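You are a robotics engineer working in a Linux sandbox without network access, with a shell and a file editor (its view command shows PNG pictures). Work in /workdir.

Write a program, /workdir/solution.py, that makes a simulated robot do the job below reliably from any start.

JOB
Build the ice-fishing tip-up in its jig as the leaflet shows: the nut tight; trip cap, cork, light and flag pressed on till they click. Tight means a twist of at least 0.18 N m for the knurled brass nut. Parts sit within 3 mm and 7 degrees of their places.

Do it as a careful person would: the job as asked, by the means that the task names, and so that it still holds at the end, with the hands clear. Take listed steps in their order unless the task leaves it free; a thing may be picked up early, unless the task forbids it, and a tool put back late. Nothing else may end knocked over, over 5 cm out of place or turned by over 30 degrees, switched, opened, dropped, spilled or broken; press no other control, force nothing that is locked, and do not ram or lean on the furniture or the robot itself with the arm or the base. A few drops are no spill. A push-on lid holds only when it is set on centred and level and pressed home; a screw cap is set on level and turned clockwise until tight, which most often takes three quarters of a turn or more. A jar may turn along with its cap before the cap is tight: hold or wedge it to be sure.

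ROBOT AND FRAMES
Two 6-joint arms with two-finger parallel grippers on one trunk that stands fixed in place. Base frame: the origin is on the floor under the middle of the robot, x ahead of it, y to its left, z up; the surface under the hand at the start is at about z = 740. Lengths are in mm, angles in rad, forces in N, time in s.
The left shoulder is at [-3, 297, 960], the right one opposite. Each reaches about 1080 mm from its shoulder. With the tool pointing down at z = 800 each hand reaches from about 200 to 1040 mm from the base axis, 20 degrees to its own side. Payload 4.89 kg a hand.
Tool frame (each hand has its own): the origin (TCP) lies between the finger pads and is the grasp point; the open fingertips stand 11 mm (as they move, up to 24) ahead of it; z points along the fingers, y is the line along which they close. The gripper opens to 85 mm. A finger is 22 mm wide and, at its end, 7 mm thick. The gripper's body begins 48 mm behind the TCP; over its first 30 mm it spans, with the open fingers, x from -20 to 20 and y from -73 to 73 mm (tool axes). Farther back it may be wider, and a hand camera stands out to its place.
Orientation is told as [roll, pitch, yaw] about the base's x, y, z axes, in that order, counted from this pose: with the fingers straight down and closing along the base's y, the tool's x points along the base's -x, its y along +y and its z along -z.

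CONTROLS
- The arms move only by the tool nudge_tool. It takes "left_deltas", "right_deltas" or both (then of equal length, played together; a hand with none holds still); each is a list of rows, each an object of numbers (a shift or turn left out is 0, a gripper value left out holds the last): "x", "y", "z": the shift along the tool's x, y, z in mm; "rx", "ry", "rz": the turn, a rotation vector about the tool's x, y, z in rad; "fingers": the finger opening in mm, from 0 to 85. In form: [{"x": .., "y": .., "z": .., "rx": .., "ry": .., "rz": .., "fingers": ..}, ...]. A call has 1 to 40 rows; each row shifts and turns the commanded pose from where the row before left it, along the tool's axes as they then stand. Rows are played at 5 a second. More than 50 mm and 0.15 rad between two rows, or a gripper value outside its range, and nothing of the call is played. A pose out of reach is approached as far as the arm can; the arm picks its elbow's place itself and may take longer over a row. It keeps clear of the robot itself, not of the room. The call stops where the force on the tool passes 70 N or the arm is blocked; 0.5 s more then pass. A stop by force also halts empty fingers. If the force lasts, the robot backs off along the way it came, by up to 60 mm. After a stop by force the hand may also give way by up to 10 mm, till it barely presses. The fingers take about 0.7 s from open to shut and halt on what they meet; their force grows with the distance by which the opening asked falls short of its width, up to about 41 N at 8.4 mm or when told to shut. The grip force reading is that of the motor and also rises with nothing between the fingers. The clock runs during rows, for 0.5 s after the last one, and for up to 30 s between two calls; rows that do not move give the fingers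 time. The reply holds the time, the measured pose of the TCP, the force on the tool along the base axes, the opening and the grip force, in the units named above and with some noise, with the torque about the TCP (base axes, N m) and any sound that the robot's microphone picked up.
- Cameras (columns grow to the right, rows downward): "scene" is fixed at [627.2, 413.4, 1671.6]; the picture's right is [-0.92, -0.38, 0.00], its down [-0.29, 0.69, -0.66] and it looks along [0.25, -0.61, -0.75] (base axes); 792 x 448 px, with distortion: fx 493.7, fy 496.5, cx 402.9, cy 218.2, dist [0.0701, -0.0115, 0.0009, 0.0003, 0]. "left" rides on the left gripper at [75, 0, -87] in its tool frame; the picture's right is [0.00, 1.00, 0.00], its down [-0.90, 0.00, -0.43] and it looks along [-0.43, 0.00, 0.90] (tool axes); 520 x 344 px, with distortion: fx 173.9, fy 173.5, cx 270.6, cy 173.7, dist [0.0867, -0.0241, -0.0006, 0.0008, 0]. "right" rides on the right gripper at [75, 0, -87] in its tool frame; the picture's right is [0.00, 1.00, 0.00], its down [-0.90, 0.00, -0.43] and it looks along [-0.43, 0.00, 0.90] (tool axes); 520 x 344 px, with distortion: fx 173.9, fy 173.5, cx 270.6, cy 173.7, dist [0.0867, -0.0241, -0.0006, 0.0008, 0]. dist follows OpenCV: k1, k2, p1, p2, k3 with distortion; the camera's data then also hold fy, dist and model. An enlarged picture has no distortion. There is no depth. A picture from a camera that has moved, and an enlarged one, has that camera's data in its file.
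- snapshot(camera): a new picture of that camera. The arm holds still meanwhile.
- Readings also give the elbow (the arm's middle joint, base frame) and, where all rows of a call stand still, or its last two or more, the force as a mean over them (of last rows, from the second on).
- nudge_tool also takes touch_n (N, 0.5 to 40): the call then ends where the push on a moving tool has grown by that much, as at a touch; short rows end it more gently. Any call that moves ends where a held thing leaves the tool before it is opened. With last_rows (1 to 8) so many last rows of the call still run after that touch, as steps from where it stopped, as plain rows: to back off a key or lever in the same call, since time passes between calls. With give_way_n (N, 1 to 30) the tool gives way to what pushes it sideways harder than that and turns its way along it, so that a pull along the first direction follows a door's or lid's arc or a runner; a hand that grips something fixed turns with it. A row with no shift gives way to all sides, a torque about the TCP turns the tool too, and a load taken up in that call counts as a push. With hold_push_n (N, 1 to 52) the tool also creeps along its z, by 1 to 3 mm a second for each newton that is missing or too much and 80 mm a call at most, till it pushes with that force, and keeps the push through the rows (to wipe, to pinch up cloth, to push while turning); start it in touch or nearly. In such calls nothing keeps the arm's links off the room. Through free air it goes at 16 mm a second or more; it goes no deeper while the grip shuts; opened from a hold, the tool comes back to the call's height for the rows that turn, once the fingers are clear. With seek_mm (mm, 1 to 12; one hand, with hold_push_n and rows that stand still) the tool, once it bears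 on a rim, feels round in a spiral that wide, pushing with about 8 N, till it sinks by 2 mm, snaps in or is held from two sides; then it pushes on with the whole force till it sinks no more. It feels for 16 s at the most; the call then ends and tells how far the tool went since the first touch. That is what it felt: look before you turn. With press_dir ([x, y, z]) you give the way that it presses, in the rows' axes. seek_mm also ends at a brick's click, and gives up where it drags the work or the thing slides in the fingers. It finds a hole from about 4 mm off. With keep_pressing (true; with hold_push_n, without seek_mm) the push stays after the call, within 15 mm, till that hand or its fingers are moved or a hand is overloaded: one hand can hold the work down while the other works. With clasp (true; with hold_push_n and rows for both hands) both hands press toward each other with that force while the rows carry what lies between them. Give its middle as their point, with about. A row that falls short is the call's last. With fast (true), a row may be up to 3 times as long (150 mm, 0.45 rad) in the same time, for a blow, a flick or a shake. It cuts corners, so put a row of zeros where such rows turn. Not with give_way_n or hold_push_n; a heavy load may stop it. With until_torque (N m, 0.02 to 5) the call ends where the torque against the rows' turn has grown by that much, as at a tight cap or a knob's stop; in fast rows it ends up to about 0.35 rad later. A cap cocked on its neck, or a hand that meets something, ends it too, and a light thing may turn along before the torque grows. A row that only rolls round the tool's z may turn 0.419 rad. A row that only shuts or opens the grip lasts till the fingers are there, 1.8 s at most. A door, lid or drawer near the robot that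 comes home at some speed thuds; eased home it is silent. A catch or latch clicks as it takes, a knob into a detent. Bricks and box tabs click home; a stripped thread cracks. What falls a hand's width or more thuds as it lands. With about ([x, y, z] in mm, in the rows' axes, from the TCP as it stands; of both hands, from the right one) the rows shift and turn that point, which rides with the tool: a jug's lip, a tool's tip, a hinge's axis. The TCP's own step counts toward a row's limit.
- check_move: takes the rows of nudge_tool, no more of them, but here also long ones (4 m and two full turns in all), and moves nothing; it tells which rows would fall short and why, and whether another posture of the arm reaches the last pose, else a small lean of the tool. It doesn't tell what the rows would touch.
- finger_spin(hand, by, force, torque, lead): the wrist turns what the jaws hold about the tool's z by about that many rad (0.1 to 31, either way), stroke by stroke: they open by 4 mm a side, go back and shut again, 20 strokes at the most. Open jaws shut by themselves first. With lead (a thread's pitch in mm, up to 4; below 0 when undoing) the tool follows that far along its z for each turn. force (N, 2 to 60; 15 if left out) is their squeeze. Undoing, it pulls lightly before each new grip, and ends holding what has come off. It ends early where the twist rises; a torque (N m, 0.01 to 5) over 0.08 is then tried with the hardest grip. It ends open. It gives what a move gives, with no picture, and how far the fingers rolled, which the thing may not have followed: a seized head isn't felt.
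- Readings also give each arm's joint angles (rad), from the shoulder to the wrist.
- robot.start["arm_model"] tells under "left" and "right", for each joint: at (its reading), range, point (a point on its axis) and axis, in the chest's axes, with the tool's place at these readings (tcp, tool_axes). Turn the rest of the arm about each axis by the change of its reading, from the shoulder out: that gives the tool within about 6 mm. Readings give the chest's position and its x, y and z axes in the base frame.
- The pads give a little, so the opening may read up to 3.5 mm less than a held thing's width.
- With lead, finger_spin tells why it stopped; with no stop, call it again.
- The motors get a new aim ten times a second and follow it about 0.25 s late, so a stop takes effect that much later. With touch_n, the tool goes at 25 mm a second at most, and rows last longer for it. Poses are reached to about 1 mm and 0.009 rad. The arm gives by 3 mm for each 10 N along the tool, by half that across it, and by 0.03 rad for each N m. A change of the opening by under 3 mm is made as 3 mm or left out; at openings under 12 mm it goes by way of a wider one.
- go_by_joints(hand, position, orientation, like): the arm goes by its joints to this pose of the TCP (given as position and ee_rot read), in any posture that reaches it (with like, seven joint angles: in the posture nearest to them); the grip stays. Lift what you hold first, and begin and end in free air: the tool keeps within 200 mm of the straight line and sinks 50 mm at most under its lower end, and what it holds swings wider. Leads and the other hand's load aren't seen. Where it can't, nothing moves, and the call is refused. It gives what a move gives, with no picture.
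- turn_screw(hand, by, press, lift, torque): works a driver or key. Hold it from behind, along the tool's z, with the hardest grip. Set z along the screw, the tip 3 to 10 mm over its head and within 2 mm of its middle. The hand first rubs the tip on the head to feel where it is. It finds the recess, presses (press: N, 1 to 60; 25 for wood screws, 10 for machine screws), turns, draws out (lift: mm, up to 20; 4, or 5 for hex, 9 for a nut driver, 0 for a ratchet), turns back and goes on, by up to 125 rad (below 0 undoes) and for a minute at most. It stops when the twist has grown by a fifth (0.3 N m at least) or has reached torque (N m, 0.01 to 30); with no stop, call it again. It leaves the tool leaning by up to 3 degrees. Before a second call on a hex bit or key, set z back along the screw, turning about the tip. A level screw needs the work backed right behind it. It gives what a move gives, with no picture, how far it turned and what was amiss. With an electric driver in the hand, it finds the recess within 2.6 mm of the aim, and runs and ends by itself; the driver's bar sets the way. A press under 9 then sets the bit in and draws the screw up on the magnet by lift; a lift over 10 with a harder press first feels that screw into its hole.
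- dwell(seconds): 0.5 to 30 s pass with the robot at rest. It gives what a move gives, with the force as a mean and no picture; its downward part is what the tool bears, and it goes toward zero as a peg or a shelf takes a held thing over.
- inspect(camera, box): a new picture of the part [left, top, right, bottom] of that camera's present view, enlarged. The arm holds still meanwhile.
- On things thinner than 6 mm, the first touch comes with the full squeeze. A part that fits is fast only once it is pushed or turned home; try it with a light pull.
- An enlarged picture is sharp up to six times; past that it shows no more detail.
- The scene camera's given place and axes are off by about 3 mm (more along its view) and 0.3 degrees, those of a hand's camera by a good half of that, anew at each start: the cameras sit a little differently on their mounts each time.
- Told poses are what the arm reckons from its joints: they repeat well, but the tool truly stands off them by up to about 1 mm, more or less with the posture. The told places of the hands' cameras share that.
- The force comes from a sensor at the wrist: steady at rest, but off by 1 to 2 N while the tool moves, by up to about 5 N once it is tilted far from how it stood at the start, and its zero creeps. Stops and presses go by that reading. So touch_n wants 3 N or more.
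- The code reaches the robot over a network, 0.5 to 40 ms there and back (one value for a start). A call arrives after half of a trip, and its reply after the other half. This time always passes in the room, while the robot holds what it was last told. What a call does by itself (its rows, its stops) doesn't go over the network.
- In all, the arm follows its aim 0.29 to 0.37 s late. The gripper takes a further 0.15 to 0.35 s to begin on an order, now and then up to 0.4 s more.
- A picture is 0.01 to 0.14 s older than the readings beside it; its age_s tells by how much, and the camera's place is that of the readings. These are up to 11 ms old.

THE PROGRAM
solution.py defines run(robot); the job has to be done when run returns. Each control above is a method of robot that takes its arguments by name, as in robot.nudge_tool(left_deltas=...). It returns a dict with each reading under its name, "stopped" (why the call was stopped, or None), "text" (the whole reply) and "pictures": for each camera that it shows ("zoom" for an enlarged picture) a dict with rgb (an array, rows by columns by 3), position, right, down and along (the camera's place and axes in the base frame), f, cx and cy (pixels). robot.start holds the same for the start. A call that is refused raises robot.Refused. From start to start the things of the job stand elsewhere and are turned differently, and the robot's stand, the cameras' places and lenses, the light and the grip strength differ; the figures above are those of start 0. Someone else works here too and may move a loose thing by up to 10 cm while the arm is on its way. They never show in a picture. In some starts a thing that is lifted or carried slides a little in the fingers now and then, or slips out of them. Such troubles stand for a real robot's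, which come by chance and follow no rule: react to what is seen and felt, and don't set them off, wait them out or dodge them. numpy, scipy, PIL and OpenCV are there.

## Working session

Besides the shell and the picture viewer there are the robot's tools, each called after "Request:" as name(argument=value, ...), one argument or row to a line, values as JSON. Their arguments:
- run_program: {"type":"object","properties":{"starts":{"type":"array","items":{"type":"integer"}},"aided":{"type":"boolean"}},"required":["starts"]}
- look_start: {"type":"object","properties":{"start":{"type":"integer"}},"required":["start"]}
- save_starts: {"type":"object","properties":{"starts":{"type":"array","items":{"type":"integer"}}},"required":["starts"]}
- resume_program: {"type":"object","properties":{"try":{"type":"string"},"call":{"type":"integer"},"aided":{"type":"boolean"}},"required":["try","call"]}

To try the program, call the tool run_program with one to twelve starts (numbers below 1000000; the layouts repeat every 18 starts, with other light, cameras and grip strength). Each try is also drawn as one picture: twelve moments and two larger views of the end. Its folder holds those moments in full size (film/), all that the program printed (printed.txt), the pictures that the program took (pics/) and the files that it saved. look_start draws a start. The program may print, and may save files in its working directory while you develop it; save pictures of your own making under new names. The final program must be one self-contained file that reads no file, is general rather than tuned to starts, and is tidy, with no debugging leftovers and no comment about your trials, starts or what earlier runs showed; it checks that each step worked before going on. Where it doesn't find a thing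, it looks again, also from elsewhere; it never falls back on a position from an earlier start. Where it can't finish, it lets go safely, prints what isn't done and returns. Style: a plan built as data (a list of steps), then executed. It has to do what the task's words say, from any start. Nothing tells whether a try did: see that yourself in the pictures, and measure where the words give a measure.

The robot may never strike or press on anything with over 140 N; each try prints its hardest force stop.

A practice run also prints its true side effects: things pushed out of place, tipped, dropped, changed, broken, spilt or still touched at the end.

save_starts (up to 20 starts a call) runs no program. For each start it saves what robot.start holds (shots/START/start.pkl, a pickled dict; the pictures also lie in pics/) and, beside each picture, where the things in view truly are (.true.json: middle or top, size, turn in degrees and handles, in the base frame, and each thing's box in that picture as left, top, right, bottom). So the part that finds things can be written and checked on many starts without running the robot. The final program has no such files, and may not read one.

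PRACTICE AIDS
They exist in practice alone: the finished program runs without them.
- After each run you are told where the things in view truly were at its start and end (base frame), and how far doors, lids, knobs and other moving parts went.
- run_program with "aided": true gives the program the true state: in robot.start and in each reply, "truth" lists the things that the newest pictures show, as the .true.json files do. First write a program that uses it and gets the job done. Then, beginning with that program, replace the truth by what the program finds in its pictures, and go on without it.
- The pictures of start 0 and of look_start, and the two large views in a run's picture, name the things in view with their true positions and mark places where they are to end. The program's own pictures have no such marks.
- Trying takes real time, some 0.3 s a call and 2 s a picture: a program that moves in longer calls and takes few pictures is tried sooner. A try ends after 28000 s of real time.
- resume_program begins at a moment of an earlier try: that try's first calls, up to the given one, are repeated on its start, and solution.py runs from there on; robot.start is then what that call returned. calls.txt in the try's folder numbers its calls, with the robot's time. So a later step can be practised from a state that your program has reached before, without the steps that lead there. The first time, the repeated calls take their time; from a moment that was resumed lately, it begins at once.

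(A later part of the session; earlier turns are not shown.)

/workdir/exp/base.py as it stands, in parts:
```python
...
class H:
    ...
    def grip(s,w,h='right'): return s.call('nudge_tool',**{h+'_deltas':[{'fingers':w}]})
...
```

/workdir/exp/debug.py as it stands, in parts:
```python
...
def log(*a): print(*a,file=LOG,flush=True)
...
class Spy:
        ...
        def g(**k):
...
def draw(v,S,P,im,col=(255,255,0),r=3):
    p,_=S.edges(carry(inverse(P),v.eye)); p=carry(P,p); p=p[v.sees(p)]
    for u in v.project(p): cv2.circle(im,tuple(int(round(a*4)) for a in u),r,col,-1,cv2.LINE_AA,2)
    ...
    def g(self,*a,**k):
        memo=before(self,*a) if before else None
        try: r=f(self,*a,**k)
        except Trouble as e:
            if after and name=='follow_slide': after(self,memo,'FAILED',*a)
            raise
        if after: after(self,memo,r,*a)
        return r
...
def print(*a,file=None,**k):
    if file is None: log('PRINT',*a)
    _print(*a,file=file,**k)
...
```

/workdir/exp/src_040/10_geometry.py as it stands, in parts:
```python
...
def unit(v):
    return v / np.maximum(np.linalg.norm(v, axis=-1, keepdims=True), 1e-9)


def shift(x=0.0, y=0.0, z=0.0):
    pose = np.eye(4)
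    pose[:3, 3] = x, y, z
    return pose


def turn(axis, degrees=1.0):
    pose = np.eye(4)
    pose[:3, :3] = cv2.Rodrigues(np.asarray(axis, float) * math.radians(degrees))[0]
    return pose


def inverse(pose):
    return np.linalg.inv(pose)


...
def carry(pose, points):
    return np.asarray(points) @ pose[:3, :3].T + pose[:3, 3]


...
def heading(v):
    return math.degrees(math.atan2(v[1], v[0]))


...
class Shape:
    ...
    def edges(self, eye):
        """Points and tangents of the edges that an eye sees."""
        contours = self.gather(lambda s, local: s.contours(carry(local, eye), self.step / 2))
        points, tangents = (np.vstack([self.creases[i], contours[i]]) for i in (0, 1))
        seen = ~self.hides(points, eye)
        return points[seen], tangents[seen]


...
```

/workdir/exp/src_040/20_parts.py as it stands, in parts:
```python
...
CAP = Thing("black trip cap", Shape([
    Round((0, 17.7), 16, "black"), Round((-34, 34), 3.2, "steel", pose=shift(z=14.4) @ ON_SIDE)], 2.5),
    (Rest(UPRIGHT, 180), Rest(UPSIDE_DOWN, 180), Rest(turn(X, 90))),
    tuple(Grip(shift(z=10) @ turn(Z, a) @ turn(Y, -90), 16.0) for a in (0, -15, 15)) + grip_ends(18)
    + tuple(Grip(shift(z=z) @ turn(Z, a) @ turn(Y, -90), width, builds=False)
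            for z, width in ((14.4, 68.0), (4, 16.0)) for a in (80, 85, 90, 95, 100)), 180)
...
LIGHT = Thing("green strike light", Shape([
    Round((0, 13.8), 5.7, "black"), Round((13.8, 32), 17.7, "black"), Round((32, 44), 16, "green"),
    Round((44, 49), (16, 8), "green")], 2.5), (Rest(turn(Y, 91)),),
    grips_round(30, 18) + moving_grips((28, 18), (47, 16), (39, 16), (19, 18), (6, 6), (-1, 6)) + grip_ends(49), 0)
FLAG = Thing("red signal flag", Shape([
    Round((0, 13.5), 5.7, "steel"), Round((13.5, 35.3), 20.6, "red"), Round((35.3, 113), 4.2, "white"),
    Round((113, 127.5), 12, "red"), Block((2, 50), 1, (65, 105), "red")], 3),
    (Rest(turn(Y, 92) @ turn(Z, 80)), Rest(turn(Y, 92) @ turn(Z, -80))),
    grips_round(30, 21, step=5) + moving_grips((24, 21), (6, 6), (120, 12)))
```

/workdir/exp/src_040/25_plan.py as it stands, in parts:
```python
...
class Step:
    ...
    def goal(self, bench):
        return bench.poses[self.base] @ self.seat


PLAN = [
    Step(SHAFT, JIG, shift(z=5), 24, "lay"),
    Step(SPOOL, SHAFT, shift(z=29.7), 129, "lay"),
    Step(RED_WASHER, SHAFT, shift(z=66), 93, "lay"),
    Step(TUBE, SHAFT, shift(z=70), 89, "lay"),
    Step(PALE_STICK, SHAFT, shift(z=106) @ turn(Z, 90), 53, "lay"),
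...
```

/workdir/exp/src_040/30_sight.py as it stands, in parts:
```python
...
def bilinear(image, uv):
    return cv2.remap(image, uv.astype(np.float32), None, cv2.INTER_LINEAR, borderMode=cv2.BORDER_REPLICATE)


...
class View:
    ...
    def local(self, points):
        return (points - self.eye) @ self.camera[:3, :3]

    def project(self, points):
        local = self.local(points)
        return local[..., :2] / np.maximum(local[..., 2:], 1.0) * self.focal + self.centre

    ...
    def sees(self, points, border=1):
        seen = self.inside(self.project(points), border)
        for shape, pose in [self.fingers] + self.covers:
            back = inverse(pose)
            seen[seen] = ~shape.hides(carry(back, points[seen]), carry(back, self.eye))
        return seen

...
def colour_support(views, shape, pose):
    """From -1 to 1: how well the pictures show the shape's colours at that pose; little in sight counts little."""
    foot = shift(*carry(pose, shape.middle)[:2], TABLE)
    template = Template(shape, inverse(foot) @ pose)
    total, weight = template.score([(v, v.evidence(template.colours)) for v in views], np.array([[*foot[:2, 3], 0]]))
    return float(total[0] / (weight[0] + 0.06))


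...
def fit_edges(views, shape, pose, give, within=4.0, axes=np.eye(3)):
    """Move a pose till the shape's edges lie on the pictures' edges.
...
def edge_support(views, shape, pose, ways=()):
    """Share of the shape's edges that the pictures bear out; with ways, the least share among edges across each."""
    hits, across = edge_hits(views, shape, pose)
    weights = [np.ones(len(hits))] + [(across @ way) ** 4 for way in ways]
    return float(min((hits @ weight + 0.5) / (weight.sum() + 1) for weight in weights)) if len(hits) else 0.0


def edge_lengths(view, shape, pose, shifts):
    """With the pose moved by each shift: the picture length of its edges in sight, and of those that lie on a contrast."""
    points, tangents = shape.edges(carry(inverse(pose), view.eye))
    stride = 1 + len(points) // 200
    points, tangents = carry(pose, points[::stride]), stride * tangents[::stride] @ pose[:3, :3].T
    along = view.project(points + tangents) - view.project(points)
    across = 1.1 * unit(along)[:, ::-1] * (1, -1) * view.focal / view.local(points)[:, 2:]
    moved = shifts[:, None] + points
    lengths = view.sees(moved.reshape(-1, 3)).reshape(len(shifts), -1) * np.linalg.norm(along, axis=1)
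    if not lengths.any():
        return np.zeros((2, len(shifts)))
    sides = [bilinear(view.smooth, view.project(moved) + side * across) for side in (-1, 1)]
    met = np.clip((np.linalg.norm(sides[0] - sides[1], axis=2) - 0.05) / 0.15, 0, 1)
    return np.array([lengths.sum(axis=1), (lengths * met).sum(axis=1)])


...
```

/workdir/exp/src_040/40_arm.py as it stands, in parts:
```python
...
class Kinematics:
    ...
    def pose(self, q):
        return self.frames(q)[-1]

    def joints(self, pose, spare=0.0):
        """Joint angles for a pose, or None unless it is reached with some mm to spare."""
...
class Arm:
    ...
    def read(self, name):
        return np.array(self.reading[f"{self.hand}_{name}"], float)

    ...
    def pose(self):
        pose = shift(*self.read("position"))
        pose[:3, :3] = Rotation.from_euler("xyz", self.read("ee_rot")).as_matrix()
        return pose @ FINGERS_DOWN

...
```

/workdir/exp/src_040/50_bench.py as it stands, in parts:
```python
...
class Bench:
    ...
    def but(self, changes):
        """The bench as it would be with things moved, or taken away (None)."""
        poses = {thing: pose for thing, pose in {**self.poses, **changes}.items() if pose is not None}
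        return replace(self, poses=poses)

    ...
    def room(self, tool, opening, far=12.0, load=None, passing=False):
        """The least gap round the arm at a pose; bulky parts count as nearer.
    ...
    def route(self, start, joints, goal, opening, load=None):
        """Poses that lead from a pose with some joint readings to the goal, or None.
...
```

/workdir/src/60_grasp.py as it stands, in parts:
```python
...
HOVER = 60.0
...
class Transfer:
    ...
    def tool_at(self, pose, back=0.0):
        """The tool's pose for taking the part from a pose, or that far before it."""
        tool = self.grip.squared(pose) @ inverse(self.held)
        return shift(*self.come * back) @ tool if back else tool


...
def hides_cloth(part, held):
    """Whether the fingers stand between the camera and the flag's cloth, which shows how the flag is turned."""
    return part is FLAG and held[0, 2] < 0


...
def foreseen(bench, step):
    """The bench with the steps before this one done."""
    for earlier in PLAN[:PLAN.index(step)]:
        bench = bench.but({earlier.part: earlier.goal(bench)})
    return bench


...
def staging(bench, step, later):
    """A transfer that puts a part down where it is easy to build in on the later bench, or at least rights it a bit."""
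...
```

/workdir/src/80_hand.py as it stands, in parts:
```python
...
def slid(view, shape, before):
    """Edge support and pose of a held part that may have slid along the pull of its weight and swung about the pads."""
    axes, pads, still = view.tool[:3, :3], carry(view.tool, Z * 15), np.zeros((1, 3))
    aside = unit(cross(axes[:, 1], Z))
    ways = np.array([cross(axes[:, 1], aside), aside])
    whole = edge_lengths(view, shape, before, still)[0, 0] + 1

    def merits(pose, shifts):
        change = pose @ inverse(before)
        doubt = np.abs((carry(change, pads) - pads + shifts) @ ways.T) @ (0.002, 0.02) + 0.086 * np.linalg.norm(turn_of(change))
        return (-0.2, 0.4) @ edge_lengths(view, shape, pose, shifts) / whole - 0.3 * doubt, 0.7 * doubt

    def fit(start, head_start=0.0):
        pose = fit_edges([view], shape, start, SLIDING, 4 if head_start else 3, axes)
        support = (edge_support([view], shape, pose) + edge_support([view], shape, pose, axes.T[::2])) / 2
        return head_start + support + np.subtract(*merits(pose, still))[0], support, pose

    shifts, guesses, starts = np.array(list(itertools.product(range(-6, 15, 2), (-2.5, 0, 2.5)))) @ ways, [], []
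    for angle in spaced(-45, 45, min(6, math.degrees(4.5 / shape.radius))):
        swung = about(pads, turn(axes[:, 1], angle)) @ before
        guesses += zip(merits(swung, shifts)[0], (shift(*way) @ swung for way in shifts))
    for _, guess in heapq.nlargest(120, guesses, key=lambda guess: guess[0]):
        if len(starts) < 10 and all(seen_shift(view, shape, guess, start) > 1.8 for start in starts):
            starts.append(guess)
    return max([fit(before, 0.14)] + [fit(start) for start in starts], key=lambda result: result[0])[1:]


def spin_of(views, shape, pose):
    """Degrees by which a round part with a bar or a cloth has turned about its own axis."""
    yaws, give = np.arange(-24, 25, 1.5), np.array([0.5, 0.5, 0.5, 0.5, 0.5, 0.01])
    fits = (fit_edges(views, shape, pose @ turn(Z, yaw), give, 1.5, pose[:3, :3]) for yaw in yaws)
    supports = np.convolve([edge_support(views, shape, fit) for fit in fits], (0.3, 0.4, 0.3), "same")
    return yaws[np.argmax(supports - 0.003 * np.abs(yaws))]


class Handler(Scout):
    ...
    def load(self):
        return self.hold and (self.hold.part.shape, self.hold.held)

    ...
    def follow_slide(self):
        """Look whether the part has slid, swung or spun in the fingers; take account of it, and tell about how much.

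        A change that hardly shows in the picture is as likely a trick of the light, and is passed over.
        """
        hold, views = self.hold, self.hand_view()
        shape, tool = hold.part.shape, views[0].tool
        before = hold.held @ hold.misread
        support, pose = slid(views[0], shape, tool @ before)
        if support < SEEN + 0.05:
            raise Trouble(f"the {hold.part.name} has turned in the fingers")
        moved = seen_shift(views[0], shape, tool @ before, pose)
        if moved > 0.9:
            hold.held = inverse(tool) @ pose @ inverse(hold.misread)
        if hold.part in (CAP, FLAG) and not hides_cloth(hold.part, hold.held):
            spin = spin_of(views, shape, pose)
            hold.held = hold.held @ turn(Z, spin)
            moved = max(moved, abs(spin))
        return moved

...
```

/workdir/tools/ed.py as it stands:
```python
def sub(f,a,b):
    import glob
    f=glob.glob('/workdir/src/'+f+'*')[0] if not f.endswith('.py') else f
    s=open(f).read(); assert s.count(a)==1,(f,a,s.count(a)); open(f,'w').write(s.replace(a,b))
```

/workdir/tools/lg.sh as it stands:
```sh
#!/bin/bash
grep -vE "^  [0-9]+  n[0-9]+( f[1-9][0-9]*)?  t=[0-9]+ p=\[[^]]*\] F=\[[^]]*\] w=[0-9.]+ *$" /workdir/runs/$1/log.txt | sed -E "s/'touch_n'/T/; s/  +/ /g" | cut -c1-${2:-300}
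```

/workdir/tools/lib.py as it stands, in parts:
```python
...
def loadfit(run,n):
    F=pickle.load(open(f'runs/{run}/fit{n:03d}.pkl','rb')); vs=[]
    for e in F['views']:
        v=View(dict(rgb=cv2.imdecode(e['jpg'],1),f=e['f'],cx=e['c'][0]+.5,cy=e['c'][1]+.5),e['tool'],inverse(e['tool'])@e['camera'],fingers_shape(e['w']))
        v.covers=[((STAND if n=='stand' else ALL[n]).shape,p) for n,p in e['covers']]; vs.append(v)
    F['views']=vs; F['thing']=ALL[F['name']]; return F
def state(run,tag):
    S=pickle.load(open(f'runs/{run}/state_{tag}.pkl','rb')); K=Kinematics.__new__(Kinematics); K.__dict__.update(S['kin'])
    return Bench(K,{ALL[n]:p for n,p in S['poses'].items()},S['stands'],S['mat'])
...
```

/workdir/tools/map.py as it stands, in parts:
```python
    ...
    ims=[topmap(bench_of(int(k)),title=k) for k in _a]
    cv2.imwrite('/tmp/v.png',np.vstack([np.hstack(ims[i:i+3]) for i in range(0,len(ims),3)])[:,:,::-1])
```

```bash
cd /workdir && bash tools/lg.sh 042_start428 200 | sed -n '/STEP 11/,$p' | grep -v "^ [0-9]"; bash tools/lg.sh 042_start432 200 | sed -n '/STEP 8/,/STEP 9/p' | grep -v "^ [0-9]";  bash tools/lg.sh 042_start436 200 | sed -n '/STEP 10/,/STEP 11/p' | grep -v "^ [0-9]"; bash tools/lg.sh 041_start418 200 | sed -n '/STEP 10/,/STEP 11/p' | grep -v "^ [0-9]"
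```

```text
STEP 11 red signal flag call 437
FIT 70 hole stick moved [0.3 0.4 0.1] [-0. 0.1 0. ] edge 0.88/0.56 at [ 890.9 -336. 851.1] err [-0.1 0.1 -0. ] yaw 179.8/180.0 
> locate red signal flag [1445s]
FIT 71 confirm flag moved [-0.5 0.1 0.7] [-0. -0.1 0.3] edge 0.79/0.48 at [ 794.6 -423.7 753.7] err [-0.9 -0.4 0.9] n1 score 0.75 up [-0.2 1. -0. ]
> take red signal flag cost 2.3 w21 tilt 45/47 slide 0.0 goal [ 785.9 -335.5 857.6] [1449s]
FIT 72 hover flag moved [ 0.1 0. -0.6] [-0.3 0.2 -0.1] edge 0.76/0.41 at [ 794.7 -423.7 753. ] err [-0.8 -0.4 0.4] 
FIT 73 learn flag moved [0.4 0. 0.2] [ 0.2 -0.1 -0.1] edge 0.82/0.46 at [ 794.6 -423.4 752.5] err [-0.8 -0.1 -0.1] misread [-0.3 0. 0.9] None
> enter [1456s]
FIT 74 slide flag moved [0. 0. 0.] [-0. 0. 0.] edge 0.81/0.49 at [ 785.9 -335.6 882.7] err [-0.4 -0.3 -0.4] shift 0.1
 lower [4.] from [-0. -0.3 18.3] lean [-0.3 0.2 0.1] height 3.9
 lower [-18.1 14. ] from [ 0.2 -0.4 3.9] lean [-0.3 0.2 0.1] height 1.4
 lower [-28.6 22. ] from [-0.6 -0. 1.4] lean [0.3 0.1 0.1] height -0.7
FIT 75 seat flag moved [37.7 -1.9 -0.7] [ -0. 0.7 175.7] edge 0.72/0.60 at [ 784.5 -335.1 856.9] err [40. -1.7 0.7] yaw -4.5/-178.0 askew True fastened True
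PRINT The red signal flag is fast, but seems to stand askew.
> withdraw [1492s]
PRINT The tip-up is built.
STEP 8 black trip cap call 282
> locate black trip cap [1147s]
FIT 43 confirm cap moved [-0.7 -0.3 -0.8] [-0.1 0. 0.1] edge 0.85/0.79 at [ 955.6 -676.3 740.2] err [-0.4 0.7 0. ] n1 score 0.85 up [-0. -0. 1.]
> take black trip cap cost 1.2 w16 tilt 15/15 slide 0.0 goal [ 890.4 -234.4 894.3] [1154s]
FIT 44 hover cap moved [-0.2 0.1 0.1] [-0. 0.1 -0. ] edge 0.87/0.55 at [ 955.5 -676.3 740.2] err [-0.5 0.7 0.1] 
FIT 45 learn cap moved [ 0.3 -0.2 0.2] [-0. -0.1 -0. ] edge 0.72/0.54 at [ 954.9 -676.3 739.9] err [-0. 0.7 -0.2] misread [-0.4 -0.4 1.6] None
> enter [1161s]
FIT 46 slide cap moved [ 0. -0. -0.] [0.8 0. 2.9] edge 0.75/0.73 at [ 891.5 -234.4 913.3] err [ 0.5 -0.4 -1.9] shift 3.0
 lower [1.5] from [-0.1 -0.4 13.8] lean [-0.1 0.1 -0.3] height 8.2
FIT 47 slide cap moved [0. 0. 0.] [ 0. -0. 0.] edge 0.75/0.75 at [ 891.5 -234.4 913.6] err [ 0.5 -0.5 -1.6] shift 0.2
 lower [1.5] from [ 0.5 0.3 13.9] lean [-0.1 0.1 -0.3] height 7.9
FIT 48 slide cap moved [0. 0. 0.] [0. 0. 0.] edge 0.75/0.75 at [ 891.5 -234.6 913. ] err [ 0.5 -0.6 -2.1] shift 0.2
 lower [1.5] from [ 0.5 0. 14.3] lean [-0.1 0.1 0.2] height 8.0
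> feel [1192s]
 lower [0.8] from [-2.5 -0.9 1.8] lean [ 0.2 -0.9 0.3] height 1.9
 lower [-20.1 14. ] from [-2.5 -1. 1.9] lean [ 0.2 -1. 0.3] height 0.6
FIT 49 seat cap moved [-1.9 0. 0.2] [-0.1 -0.4 2.4] edge 0.87/0.82 at [ 888.5 -234.4 894.5] err [-0.5 0.6 -0.7] yaw 2.3/-176.0 askew False fastened True
STEP 9 hook cork call 319
STEP 10 green strike light call 397
FIT 64 hole stick moved [ 0.5 -0.5 -0.1] [-0. 0.1 -0.2] edge 0.83/0.70 at [ 891. -285.8 850.7] err [-0. 0.2 -0.4] yaw -179.7/180.0 
> locate green strike light [1358s]
FIT 65 confirm light moved [ 0.4 -0.1 0.6] [-0.1 -0. 0. ] edge 0.82/0.67 at [ 791.4 -366.6 749.5] err [0.3 0.9 0.1] n1 score 0.72 up [-1. 0. -0.]
> take green strike light cost 5.1 w16 tilt 45/45 slide 0.0 goal [ 793.5 -357.6 749.3] [1375s]
FIT 66 hover light moved [ 0. -0. 0.] [-0. -0. -0.] edge 0.00/0.00 at [ 791.4 -366.6 749.5] err [0.3 0.9 0.1] 
> set_down [1395s]
PRINT Setback: there is no free way for the arm.
> set_down [1410s]
FIT 67 hole stick moved [ 0. -0.4 -0.1] [ 0. 0.1 -0. ] edge 0.78/0.61 at [ 891. -286.1 850.7] err [-0. -0.2 -0.5] yaw -179.8/180.0 
> locate green strike light [1424s]
FIT 68 confirm light moved [-0.2 -0.8 0.9] [ 0. 0. -0.8] edge 0.86/0.79 at [ 788.8 -325.9 750.2] err [-0. 0.6 0.9] n1 score 0.84 up [-1. 0. -0.]
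> take green strike light cost 1.3 w16 tilt 23/23 slide 0.0 goal [ 793.5 -357.6 749.3] [1432s]
FIT 69 hover light moved [-0. -0. 0.] [ 0. 0. -0.] edge 0.50/0.50 at [ 788.8 -325.9 750.2] err [-0. 0.6 0.9] 
> set_down [1444s]
 lower [10] from [-0.5 -1.2 31.9] lean [-0.1 0.1 -0.2] height 10.1
 lower [-6. 3.5] from [-0.2 -1. 10.1] lean [-0.1 0.2 -0.1] height 0.3
> locate green strike light [1464s]
FIT 70 confirm light moved [ 0.7 -0.6 0.1] [-0. 0. 0.2] edge 0.83/0.74 at [ 794.1 -358.2 749.4] err [0.9 0.1 0. ] n1 score 0.79 up [-1. 0. -0.]
> take green strike light cost 3.8 w18 tilt 60/31 slide 0.0 goal [ 996. -285.7 856.7] [1468s]
FIT 71 hover light moved [-0.3 0.1 0.7] [ 0. -0. 0.1] edge 0.66/0.44 at [ 793.7 -358. 750.1] err [0.5 0.3 0.8] 
FIT 72 learn light moved [ 0.2 -0.2 0.2] [-0.1 -0.1 0.1] edge 0.75/0.63 at [ 793.7 -357.8 750.2] err [0.5 0.5 0.9] misread [-0.1 -0. 0.2] None
> enter [1475s]
FIT 73 slide light moved [-0. 0. 0.] [-0. 0. 0.] edge 0.76/0.70 at [ 996. -286.3 882.9] err [ 0.6 -0.4 0.4] shift 0.1
 lower [4.] from [ 0.5 -0.1 18.5] lean [0.1 0.1 0.1] height 5.6
 lower [-16.4 14. ] from [0. 0.2 5.6] lean [ 0.1 -0.1 0.1] height -0.7
FIT 74 seat light moved [ 0.2 0.1 -0.1] [ 0.3 0.3 -0. ] edge 0.81/0.59 at [ 996.1 -285.6 856.6] err [0.3 0.3 1.1] askew False fastened True
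STEP 11 red signal flag call 472
STEP 10 green strike light call 369
FIT 57 hole stick moved [0.1 0.1 0. ] [-0. -0. -0.] edge 0.84/0.70 at [ 890. -284.1 850.6] err [-0. 0.8 -0.6] yaw -180.0/-180.0 
> locate green strike light [1101s]
FIT 58 confirm light moved [0.6 0.3 0. ] [-0. -0. -0.1] edge 0.78/0.64 at [ 790.4 -366. 748.7] err [-0.7 1.5 -0.6] n1 score 0.69 up [-1. -0. -0.]
> take green strike light cost 5.5 w16 tilt 45/45 slide 0.0 goal [ 793.5 -354.8 749.3] [1112s]
FIT 59 hover light moved [-0. -0. 0.] [-0. -0. -0.] edge 0.00/0.00 at [ 790.4 -366. 748.7] err [-0.7 1.5 -0.6] 
> set_down [1135s]
PRINT Setback: there is no free way for the arm.
> set_down [1152s]
FIT 60 hole stick moved [ 0. -0.5 0. ] [ 0. -0. -0.] edge 0.88/0.63 at [ 890. -284.6 850.6] err [-0. 0.4 -0.5] yaw 180.0/-180.0 
> locate green strike light [1181s]
FIT 61 confirm light moved [ 0.3 -0.5 -0.4] [0. 0. 1.2] edge 0.86/0.72 at [ 789.4 -324.5 748.8] err [-0.1 0. -0.5] n1 score 0.76 up [-1. 0. -0.]
> take green strike light cost 1.7 w16 tilt 30/30 slide 0.0 goal [ 793.5 -354.8 749.3] [1193s]
FIT 62 hover light moved [ 0. -0.1 0. ] [-0. -0. -0.] edge 0.98/0.50 at [ 789.4 -324.5 748.8] err [-0.1 -0.1 -0.5] 
> set_down [1204s]
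 lower [10] from [ 0.9 0.2 31.7] lean [-0.1 -0.1 -0.3] height 10.1
 lower [-6. 3.5] from [ 1. 0.1 10.1] lean [-0.1 -0.1 -0.3] height -0.1
> locate green strike light [1230s]
FIT 63 confirm light moved [-3.6 1. -0.5] [-0.1 0. 0.1] edge 0.79/0.69 at [ 789.9 -353.8 748.8] err [-0.4 0.5 -0.6] n1 score 0.75 up [-1. -0. -0.]
> take green strike light cost 3.8 w18 tilt 60/31 slide 0.0 goal [ 995. -284.6 856.4] [1235s]
FIT 64 hover light moved [ 0.2 0. -0. ] [-0.1 0. 0.1] edge 0.78/0.62 at [ 790. -353.8 748.7] err [-0.2 0.5 -0.6] 
FIT 65 learn light moved [0.3 0. 0.2] [ 0.1 -0.1 -0. ] edge 0.77/0.62 at [ 790.6 -353.7 748.8] err [ 0.3 0.7 -0.5] misread [ 0.3 -0. -0.3] None
> enter [1242s]
FIT 66 slide light moved [-0. 0. -0.] [ 0. -0. 0.] edge 0.73/0.63 at [ 995.2 -285.8 884.1] err [-0.2 0.3 -0.4] shift 0.1
 lower [4.] from [-0.2 -0.1 19.2] lean [-0.1 -0.2 -0.2] height 5.5
 lower [-16.5 14. ] from [0.3 0.3 5.5] lean [-0.1 -0.4 -0.2] height -0.7
FIT 67 seat light moved [ 0.3 0.2 -0.8] [-0.3 -0.3 0. ] edge 0.80/0.59 at [ 995.4 -284.6 855.7] err [-0.6 0.5 -0.8] askew False fastened True
STEP 11 red signal flag call 441
```

```bash
cd /workdir && cat > /tmp/c.py <<'P'
import sys; sys.path.insert(0,'tools'); from lib import *
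ims=[]
for d,n in (('042_start432',45),('042_start432',46),('041_start414',47),('041_start438',53),('036_start4',73),('036_start9',60)):
    F=loadfit(d,n); v=F['views'][0]; S=CAP.shape; pose=F['pose']
    yaws, give = np.arange(-9, 9.1, 1.5), np.array([0.5, 0.5, 0.5, 0.5, 0.5, 0.01])
    print(d,n,np.array([edge_support([v],S,fit_edges([v],S,pose@turn(Z,y),give,1.5,pose[:3,:3])) for y in yaws]))
    im=cv2.resize(draw(v,S,pose,r=2),None,fx=1.1,fy=1.1); ims.append(cv2.resize(im,(560,372)))
cv2.imwrite('/tmp/v.png',np.vstack([np.hstack(ims[:3]),np.hstack(ims[3:])])[:,:,::-1])
F=loadfit('042_start428',75); vs=F['views']; g=F['pose']
for yaw in (0,180):
    p=fit_edges(vs,FLAG.shape,g@turn(Z,yaw),np.array([1,1,3,1,1,2]),3.5); print(yaw,heading(p[:3,0]),p[:3,3],edge_support(vs,FLAG.shape,p),edge_support(vs,FLAG.shape,p,[Z]),colour_support(vs,FLAG.shape,p))
P
python3 /tmp/c.py
```

```text
042_start432 45 [0.5  0.51 0.53 0.51 0.55 0.77 0.74 0.82 0.57 0.53 0.52 0.49 0.45]
042_start432 46 [0.7  0.72 0.74 0.75 0.73 0.86 0.67 0.83 0.66 0.65 0.61 0.64 0.59]
041_start414 47 [0.72 0.76 0.76 0.75 0.75 0.87 0.74 0.76 0.71 0.65 0.63 0.67 0.6 ]
041_start438 53 [0.58 0.6  0.6  0.57 0.62 0.68 0.65 0.64 0.67 0.72 0.71 0.73 0.68]
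036_start4 73 [0.55 0.59 0.59 0.62 0.57 0.6  0.55 0.67 0.69 0.64 0.74 0.59 0.56]
036_start9 60 [0.62 0.62 0.66 0.65 0.7  0.75 0.77 0.79 0.68 0.72 0.72 0.65 0.64]
0 -177.63865105287934 [ 784.33 -335.11  857.34] 0.9150709475538855 0.4481574381552712 -0.2502113781223768
180 1.5650522420215491 [ 784.42 -335.13  856.97] 0.7678228934807703 0.6174622384154616 -0.22384233056317973
```

View /tmp/v.png

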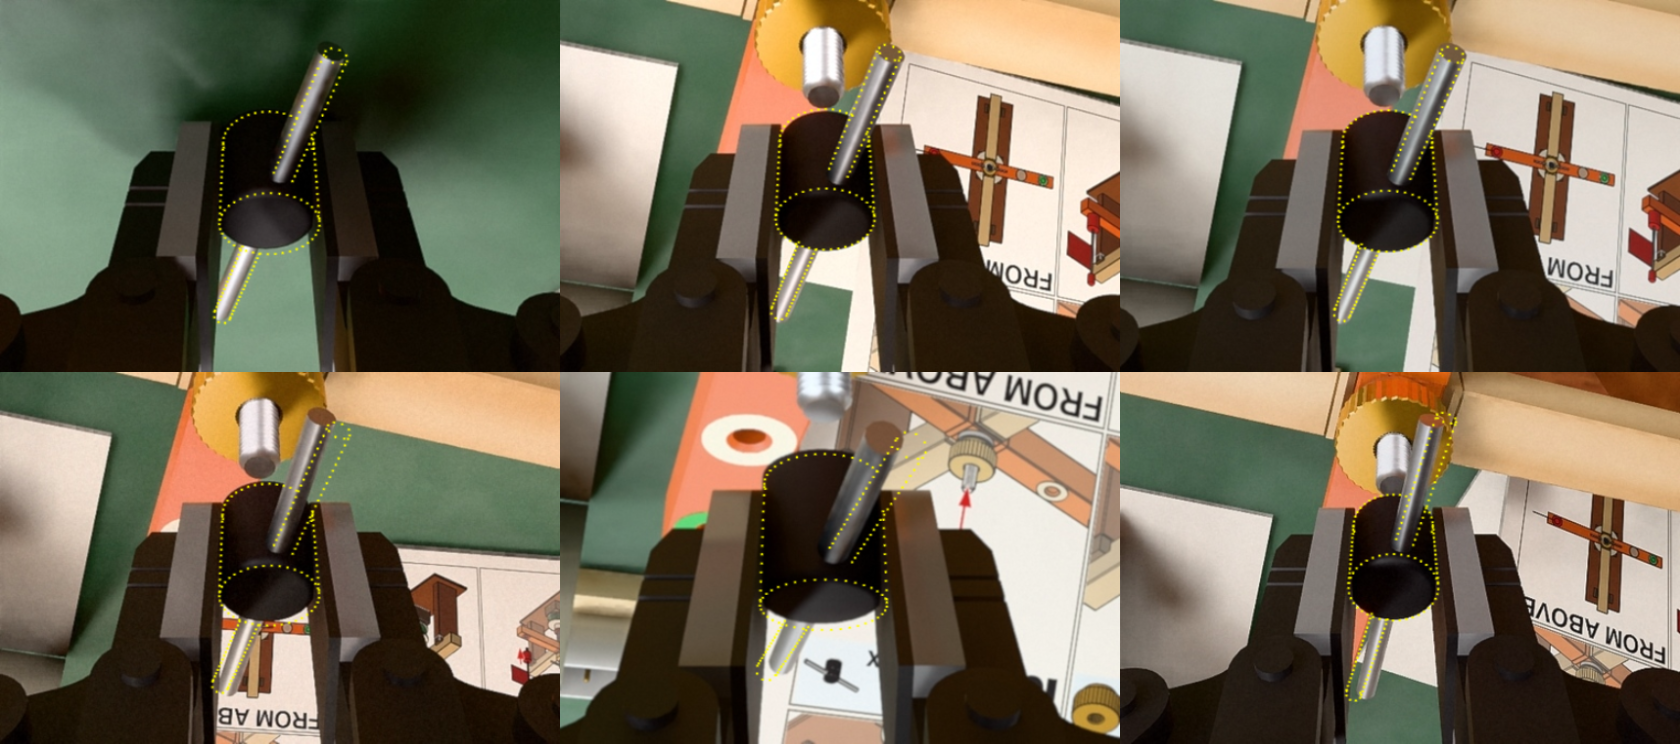

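```bash
cd /workdir && cat > /tmp/c2.py <<'P'
import sys; sys.path.insert(0,'tools'); from lib import *
import re
cases=[]
for d in sorted(glob.glob('runs/0[2-4]*_start*')):
    if not os.path.exists(d+'/log.txt'): continue
    last=None
    for l in open(d+'/log.txt'):
        m=re.match(r'FIT (\d+) slide (flag|cap) .* shift ([\d.]+)',l)
        if m: last=(int(m[1]),m[2])
        if l.startswith(('> feel','> wiggle')) and last: last=last+('feel',)
        m=re.match(r'FIT (\d+) seat (flag|cap) .*yaw ([-\d.]+)/([-\d.]+) askew \w+ fastened True',l)
        if m and last and last[1]==m[2] and os.path.exists(f'{d}/fit{last[0]:03d}.pkl'):
            F=loadfit(d[5:],last[0]); nominal=45 if abs(float(m[4])%90-45)<20 else 0
            err=(float(m[4])-nominal+90)%180-90
            cases.append((d[5:],last[0],m[2],err,len(last)>2)); last=None
pickle.dump(cases,open('/tmp/cases2.pkl','wb')); print(len(cases),sum(c[2]=='cap' for c in cases))
P
python3 /tmp/c2.py; cat > /tmp/c3.py <<'P'
import sys; sys.path.insert(0,'tools'); from lib import *
cases=pickle.load(open('/tmp/cases2.pkl','rb'))
def contrast(view,shape,pose,half,lo,hi):
    points, tangents = shape.edges(carry(inverse(pose), view.eye))
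    points, tangents = carry(pose, points), tangents @ pose[:3, :3].T
    seen=view.sees(points); points,tangents=points[seen],tangents[seen]
    if len(points)<5: return 0
    uv=view.project(points); along = view.project(points + tangents) - uv
    across = half * unit(along)[:, ::-1] * (1, -1) * view.focal / view.local(points)[:, 2:]
    sides = [bilinear(view.smooth, (uv + side * across)[None])[0] for side in (-1, 1)]
    met = np.clip((np.linalg.norm(sides[0] - sides[1], axis=1) - lo) / hi, 0, 1)
    return met.mean()
yaws=np.arange(-24,24.1,0.5)
res={}
for d,n,name,err,feel in cases:
    F=loadfit(d,n); v=F['views'][0]; T=F['thing']
    if name=='flag' and hides_cloth(FLAG,inverse(v.tool)@F['out']): continue
    # start 3 degrees off the truth in turn, so that the prior doesn't help
    out=F['out']; true=out@turn(Z,err)
    row={}
    for off in (-4,4):
        pose=true@turn(Z,off)
        row.setdefault('old',[]).append(spin_of([v],T.shape,pose)+off)
        for half in (0.25,0.5):
            for lo,hi in ((0.05,0.15),(0.03,0.4),(0.0,0.8)):
                c=np.array([contrast(v,T.shape,pose@turn(Z,y),half,lo,hi) for y in yaws])
                row.setdefault((half,lo,hi),[]).append(yaws[np.argmax(c-0.001*np.abs(yaws))]+off)
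    for k,e in row.items(): res.setdefault((name,k),[]).extend(e)
for k,e in res.items():
    e=np.array(e); print(k,len(e),'mean %.1f rms %.1f max %.1f'%(e.mean(),np.sqrt((e**2).mean()),np.abs(e).max()),np.sort(np.abs(e))[-6:])
P
OMP_NUM_THREADS=1 timeout 570 python3 /tmp/c3.py
```

```text
90 47
('cap', 'old') 94 mean 0.1 rms 1.9 max 9.5 [4.  4.  4.  5.  8.5 9.5]
('cap', (0.25, 0.05, 0.15)) 94 mean 0.5 rms 1.7 max 9.5 [2.5 2.5 3.5 3.5 9.5 9.5]
('cap', (0.25, 0.03, 0.4)) 94 mean 0.6 rms 1.8 max 9.5 [3.  3.  3.  4.  9.5 9.5]
('cap', (0.25, 0.0, 0.8)) 94 mean 1.0 rms 2.1 max 9.0 [4.5 4.5 4.5 4.5 9.  9. ]
('cap', (0.5, 0.05, 0.15)) 94 mean 0.6 rms 1.7 max 10.0 [ 2.  2.  2.  2. 10. 10.]
('cap', (0.5, 0.03, 0.4)) 94 mean 0.7 rms 1.7 max 9.5 [2.  2.  2.  2.  9.5 9.5]
('cap', (0.5, 0.0, 0.8)) 94 mean 0.8 rms 2.1 max 9.5 [4.  4.5 4.5 5.  9.5 9.5]
('flag', 'old') 64 mean -1.1 rms 1.5 max 4.0 [2.5 2.5 2.5 2.5 2.5 4. ]
('flag', (0.25, 0.05, 0.15)) 64 mean -0.8 rms 1.3 max 2.0 [2. 2. 2. 2. 2. 2.]
('flag', (0.25, 0.03, 0.4)) 64 mean -0.8 rms 1.2 max 2.0 [2. 2. 2. 2. 2. 2.]
('flag', (0.25, 0.0, 0.8)) 64 mean -0.9 rms 1.2 max 2.0 [2. 2. 2. 2. 2. 2.]
('flag', (0.5, 0.05, 0.15)) 64 mean -0.9 rms 1.3 max 2.5 [2.  2.  2.  2.5 2.5 2.5]
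('flag', (0.5, 0.03, 0.4)) 64 mean -0.9 rms 1.3 max 2.0 [2. 2. 2. 2. 2. 2.]
('flag', (0.5, 0.0, 0.8)) 64 mean -0.8 rms 1.3 max 2.0 [2. 2. 2. 2. 2. 2.]
```

```bash
cd /workdir && cat > /tmp/e.py <<'P'
exec(open('tools/ed.py').read())
sub('30','''def edge_lengths(view, shape, pose, shifts):
    """With the pose moved by each shift: the picture length of its edges in sight, and of those that lie on a contrast."""''','''def edge_lengths(view, shape, pose, shifts=np.zeros((1, 3)), within=1.1):
    """With the pose moved by each shift: the picture length of its edges in sight, and of those near a contrast."""''')
sub('30','''    across = 1.1 * unit(along)''','''    across = within * unit(along)''')
sub('80','''def spin_of(views, shape, pose):
    """Degrees by which a round part with a bar or a cloth has turned about its own axis."""
    yaws, give = np.arange(-24, 25, 1.5), np.array([0.5, 0.5, 0.5, 0.5, 0.5, 0.01])
    fits = (fit_edges(views, shape, pose @ turn(Z, yaw), give, 1.5, pose[:3, :3]) for yaw in yaws)
    supports = np.convolve([edge_support(views, shape, fit) for fit in fits], (0.3, 0.4, 0.3), "same")
    return yaws[np.argmax(supports - 0.003 * np.abs(yaws))]
''','''def spin_of(view, shape, pose):
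    """Degrees by which a round part with a bar or a cloth has turned about its own axis."""
    yaws = np.arange(-24, 24.1, 0.5)
    seen, met = np.hstack([edge_lengths(view, shape, pose @ turn(Z, yaw), within=0.5) for yaw in yaws])
    return yaws[np.argmax(met / (seen + 1) - 0.002 * np.abs(yaws))]
''')
sub('80','spin = spin_of(views, shape, pose)','spin = spin_of(views[0], shape, pose)')
sub('80','whole = edge_lengths(view, shape, before, still)[0, 0] + 1','whole = edge_lengths(view, shape, before)[0, 0] + 1')
P
python3 /tmp/e.py; cat > /tmp/c3.py <<'P'
import sys; sys.path.insert(0,'tools'); from lib import *
cases=pickle.load(open('/tmp/cases2.pkl','rb')); res={}
for d,n,name,err,feel in cases:
    F=loadfit(d,n); v=F['views'][0]; T=F['thing']
    if name=='flag' and hides_cloth(FLAG,inverse(v.tool)@F['out']): continue
    true=F['out']@turn(Z,err); e=[spin_of(v,T.shape,true@turn(Z,off))+off for off in (-12,-4,0,4,12)]
    res.setdefault(name,[]).extend(e)
    if np.abs(e).max()>2.6: print(d,n,name,err,feel,np.array(e))
for k,e in res.items():
    e=np.array(e); print(k,len(e),'mean %.1f rms %.1f'%(e.mean(),np.sqrt((e**2).mean())),np.sort(np.abs(e))[-12:])
P
OMP_NUM_THREADS=1 timeout 570 python3 /tmp/c3.py
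```

```text
020_start2 72 cap -9.0 False [10. 10. 10. 10. 10.]
cap 235 mean 0.7 rms 1.7 [ 2.   2.   2.   2.   2.   2.5  2.5 10.  10.  10.  10.  10. ]
flag 160 mean -0.9 rms 1.4 [2.5 2.5 2.5 2.5 2.5 2.5 2.5 2.5 2.5 2.5 2.5 2.5]
```

```bash
cd /workdir && bash tools/lg.sh 020_start2 220 | sed -n '/FIT 72 /,/STEP 9/p' | head -30; cat > /tmp/r.py <<'P'
import sys; sys.path.insert(0,'tools'); from lib import *
B=state('042_start436','build10'); st=PLAN[10]; F=loadfit('042_start436',66); pose=F['out']; B=B.but({LIGHT:pose})
tr=staging(B,st,foreseen(B,st)); print(tr.cost,tr.goal[:3,3],tr.come,tr.leave)
B2=B.but({LIGHT:None}); start=tr.tool_at(pose,HOVER); goal=shift(z=32)@tr.goal@inverse(tr.held); load=(LIGHT.shape,tr.held); K=B.kinematics
print(K.joints(start),K.joints(goal),start[:3,3],goal[:3,3]); w=tr.grip.width
print([B2.room(p,w,25,load,True) for p in (start,goal)],B2.room(goal,w))
t0=time.time(); r=B2.route(start,K.joints(start),goal,w,load); print(r and len(r),time.time()-t0)
P
python3 /tmp/r.py
```

```text
FIT 72 slide cap moved [0. 0. 0.] [ 0. -0. -0.] edge 0.81/0.79 at [ 890.3 -234.7 915.9] err [ 0.4 0.3 -0.2] shift 0.1
 455 n13 {T: 5.0} t=1172 p=[889.9, -235.3, 922.8] F=[0.5, -0.4, 0.1] w=15.6 
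 lower [1.5] from [ 0.5 0.5 13.7] lean [ 0. 0.2 -0.3] height 2.6
 456 n22 {T: 14.0} t=1175 p=[890.3, -235.0, 919.8] F=[0.3, -0.2, 1.6] w=15.6 heard: snap stopped in row 11: TOUCH
 lower [-19.4 14. ] from [-0.4 -0. 2.6] lean [ 0. 0.2 -0.3] height -0.4
 458 n5 {T: 10.0} t=1179 p=[890.2, -234.9, 979.5] F=[0.5, -0.5, -0.8] w=25.9 
FIT 73 seat cap moved [ 0.1 -0. -0.5] [ 0.1 -0.4 -7.6] edge 0.86/0.80 at [ 890.5 -235.1 894.2] err [ 0.4 -0.2 -0.9] yaw -7.7/171.0 askew True fastened True
> twist [1264s]
 466 n11 {T: 7.0} t=1194 p=[890.2, -235.0, 920.3] F=[0.2, -0.4, 0.5] w=25.6 
 468 n1 f0 t=1196 p=[890.2, -235.1, 919.0] F=[0.5, 0.5, 0.2] w=16.1 
 469 n2 {'until_torque': 0.5} t=1198 p=[890.3, -235.2, 919.0] F=[0.5, 0.3, 0.4] w=16.1 
 471 n5 {T: 10.0} t=1202 p=[890.1, -235.1, 978.9] F=[0.0, -0.4, -0.5] w=25.9 
FIT 74 seat cap moved [ 0.1 -0.2 -0.9] [ 0.2 -0.3 -6.9] edge 0.85/0.76 at [ 890.6 -235.3 893.9] err [ 0.5 -0.4 -1.2] yaw -7.0/172.0 askew True fastened True
> twist [1279s]
 479 n11 {T: 7.0} t=1216 p=[890.7, -235.3, 919.1] F=[0.1, -0.5, 0.5] w=25.6 
 480 n1 f0 t=1218 p=[890.7, -235.1, 919.3] F=[0.0, 0.6, 0.5] w=16.1 
 481 n1 {'until_torque': 0.5} t=1218 p=[890.7, -235.1, 919.2] F=[0.1, -0.1, 0.3] w=16.1 
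 483 n5 {T: 10.0} t=1222 p=[890.3, -235.0, 979.2] F=[0.0, -0.2, -0.5] w=25.9 
FIT 75 seat cap moved [ 0.1 -0.2 -0.8] [-0. -0.5 -7. ] edge 0.87/0.78 at [ 890.5 -235.3 894. ] err [ 0.4 -0.3 -1.2] yaw -7.1/172.0 askew True fastened True
> twist [1295s]
 491 n11 {T: 7.0} t=1238 p=[889.8, -235.2, 919.4] F=[0.0, -0.3, 0.6] w=25.9 
 494 n1 f0 t=1240 p=[889.7, -235.1, 919.4] F=[0.0, 0.1, -0.2] w=16.1 
 495 n1 {'until_torque': 0.5} t=1241 p=[889.8, -235.1, 919.3] F=[0.5, -0.3, -0.1] w=16.1 
 497 n5 {T: 10.0} t=1245 p=[889.6, -235.0, 979.1] F=[0.2, -0.3, -0.5] w=25.9 
FIT 76 seat cap moved [ 0.2 -0. -0.9] [-0. -0.4 -7. ] edge 0.87/0.79 at [ 890.6 -235.2 893.9] err [ 0.6 -0.2 -1.3] yaw -7.1/172.0 askew True fastened True
> twist [1314s]
 505 n11 {T: 7.0} t=1262 p=[890.2, -235.2, 919.1] F=[0.0, -0.2, 0.4] w=25.6 
 506 n1 f0 t=1263 p=[890.4, -235.1, 919.1] F=[0.1, 0.1, 0.1] w=16.1 
 507 n1 {'until_torque': 0.5} t=1264 p=[890.6, -235.1, 919.1] F=[0.0, 2.3, 0.2] w=16.1 
 509 n5 {T: 10.0} t=1268 p=[890.8, -235.2, 979.2] F=[0.3, -0.1, 0.1] w=25.9 
5.11051625028075 [ 793.5  -357.55  749.31] [-0.03  0.71  0.71] [0. 0. 1.]
[ 0.25  0.95  1.17  1.92  2.33 -1.28] [-0.42  0.79  1.56  2.19  0.8   1.34] [ 787.03 -267.37  807.98] [ 778.78 -412.51  797.4 ]
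[np.float64(16.879583303483884), 25.0] 12.0
None 5.774531602859497
```

```bash
cd /workdir && cat > /tmp/c.py <<'P'
import sys; sys.path.insert(0,'tools'); from lib import *
F=loadfit('020_start2',72); v=F['views'][0]; a=cv2.resize(draw(v,CAP.shape,F['out'],r=2),(640,424))
G=loadfit('020_start2',71); w=G['views'][0]; b=cv2.resize(draw(w,CAP.shape,G['out'],r=2),(640,424))
cv2.imwrite('/tmp/v.png',np.hstack([b,a])[:,:,::-1]); print(G['who'],G['name'])
P
python3 /tmp/c.py; bash tools/lg.sh 020_start2 220 | sed -n '/STEP 8/,/FIT 72 /p' | tail -12
```

```text
learn black trip cap
STEP 8 black trip cap call 434
> locate black trip cap [1219s]
FIT 69 confirm cap moved [ 0.3 0.3 -1.9] [-0.1 0. -0.1] edge 0.85/0.74 at [ 950.9 -399.3 739.5] err [ 0.9 0.7 -0.6] 
> take black trip cap cost 2.0 w16 tilt 0/0 slide 0.0 goal [ 890.4 -235.1 894.8] [1224s]
FIT 70 hover cap moved [-0. -0.2 0.1] [-0. 0. 0.1] edge 0.80/0.49 at [ 950.9 -399.5 739.6] err [ 0.9 0.5 -0.5] 
 443 n11 {T: 7.0} t=1157 p=[951.0, -400.3, 764.9] F=[0.2, -0.2, 0.4] w=31.9 
 447 n1 f0 t=1161 p=[950.5, -399.3, 765.0] F=[0.5, -0.3, 0.1] w=15.6 
FIT 71 learn cap moved [0.1 0.1 0.1] [ 0.1 -0.1 -0.2] edge 0.77/0.68 at [ 950.8 -399.3 739.6] err [ 0.8 -0.2 -0.6] misread [ 0.2 0. -0. ] None
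INJECT yaw black trip cap
> enter [1241s]
FIT 72 slide cap moved [0. 0. 0.] [ 0. -0. -0.] edge 0.81/0.79 at [ 890.3 -234.7 915.9] err [ 0.4 0.3 -0.2] shift 0.1
```

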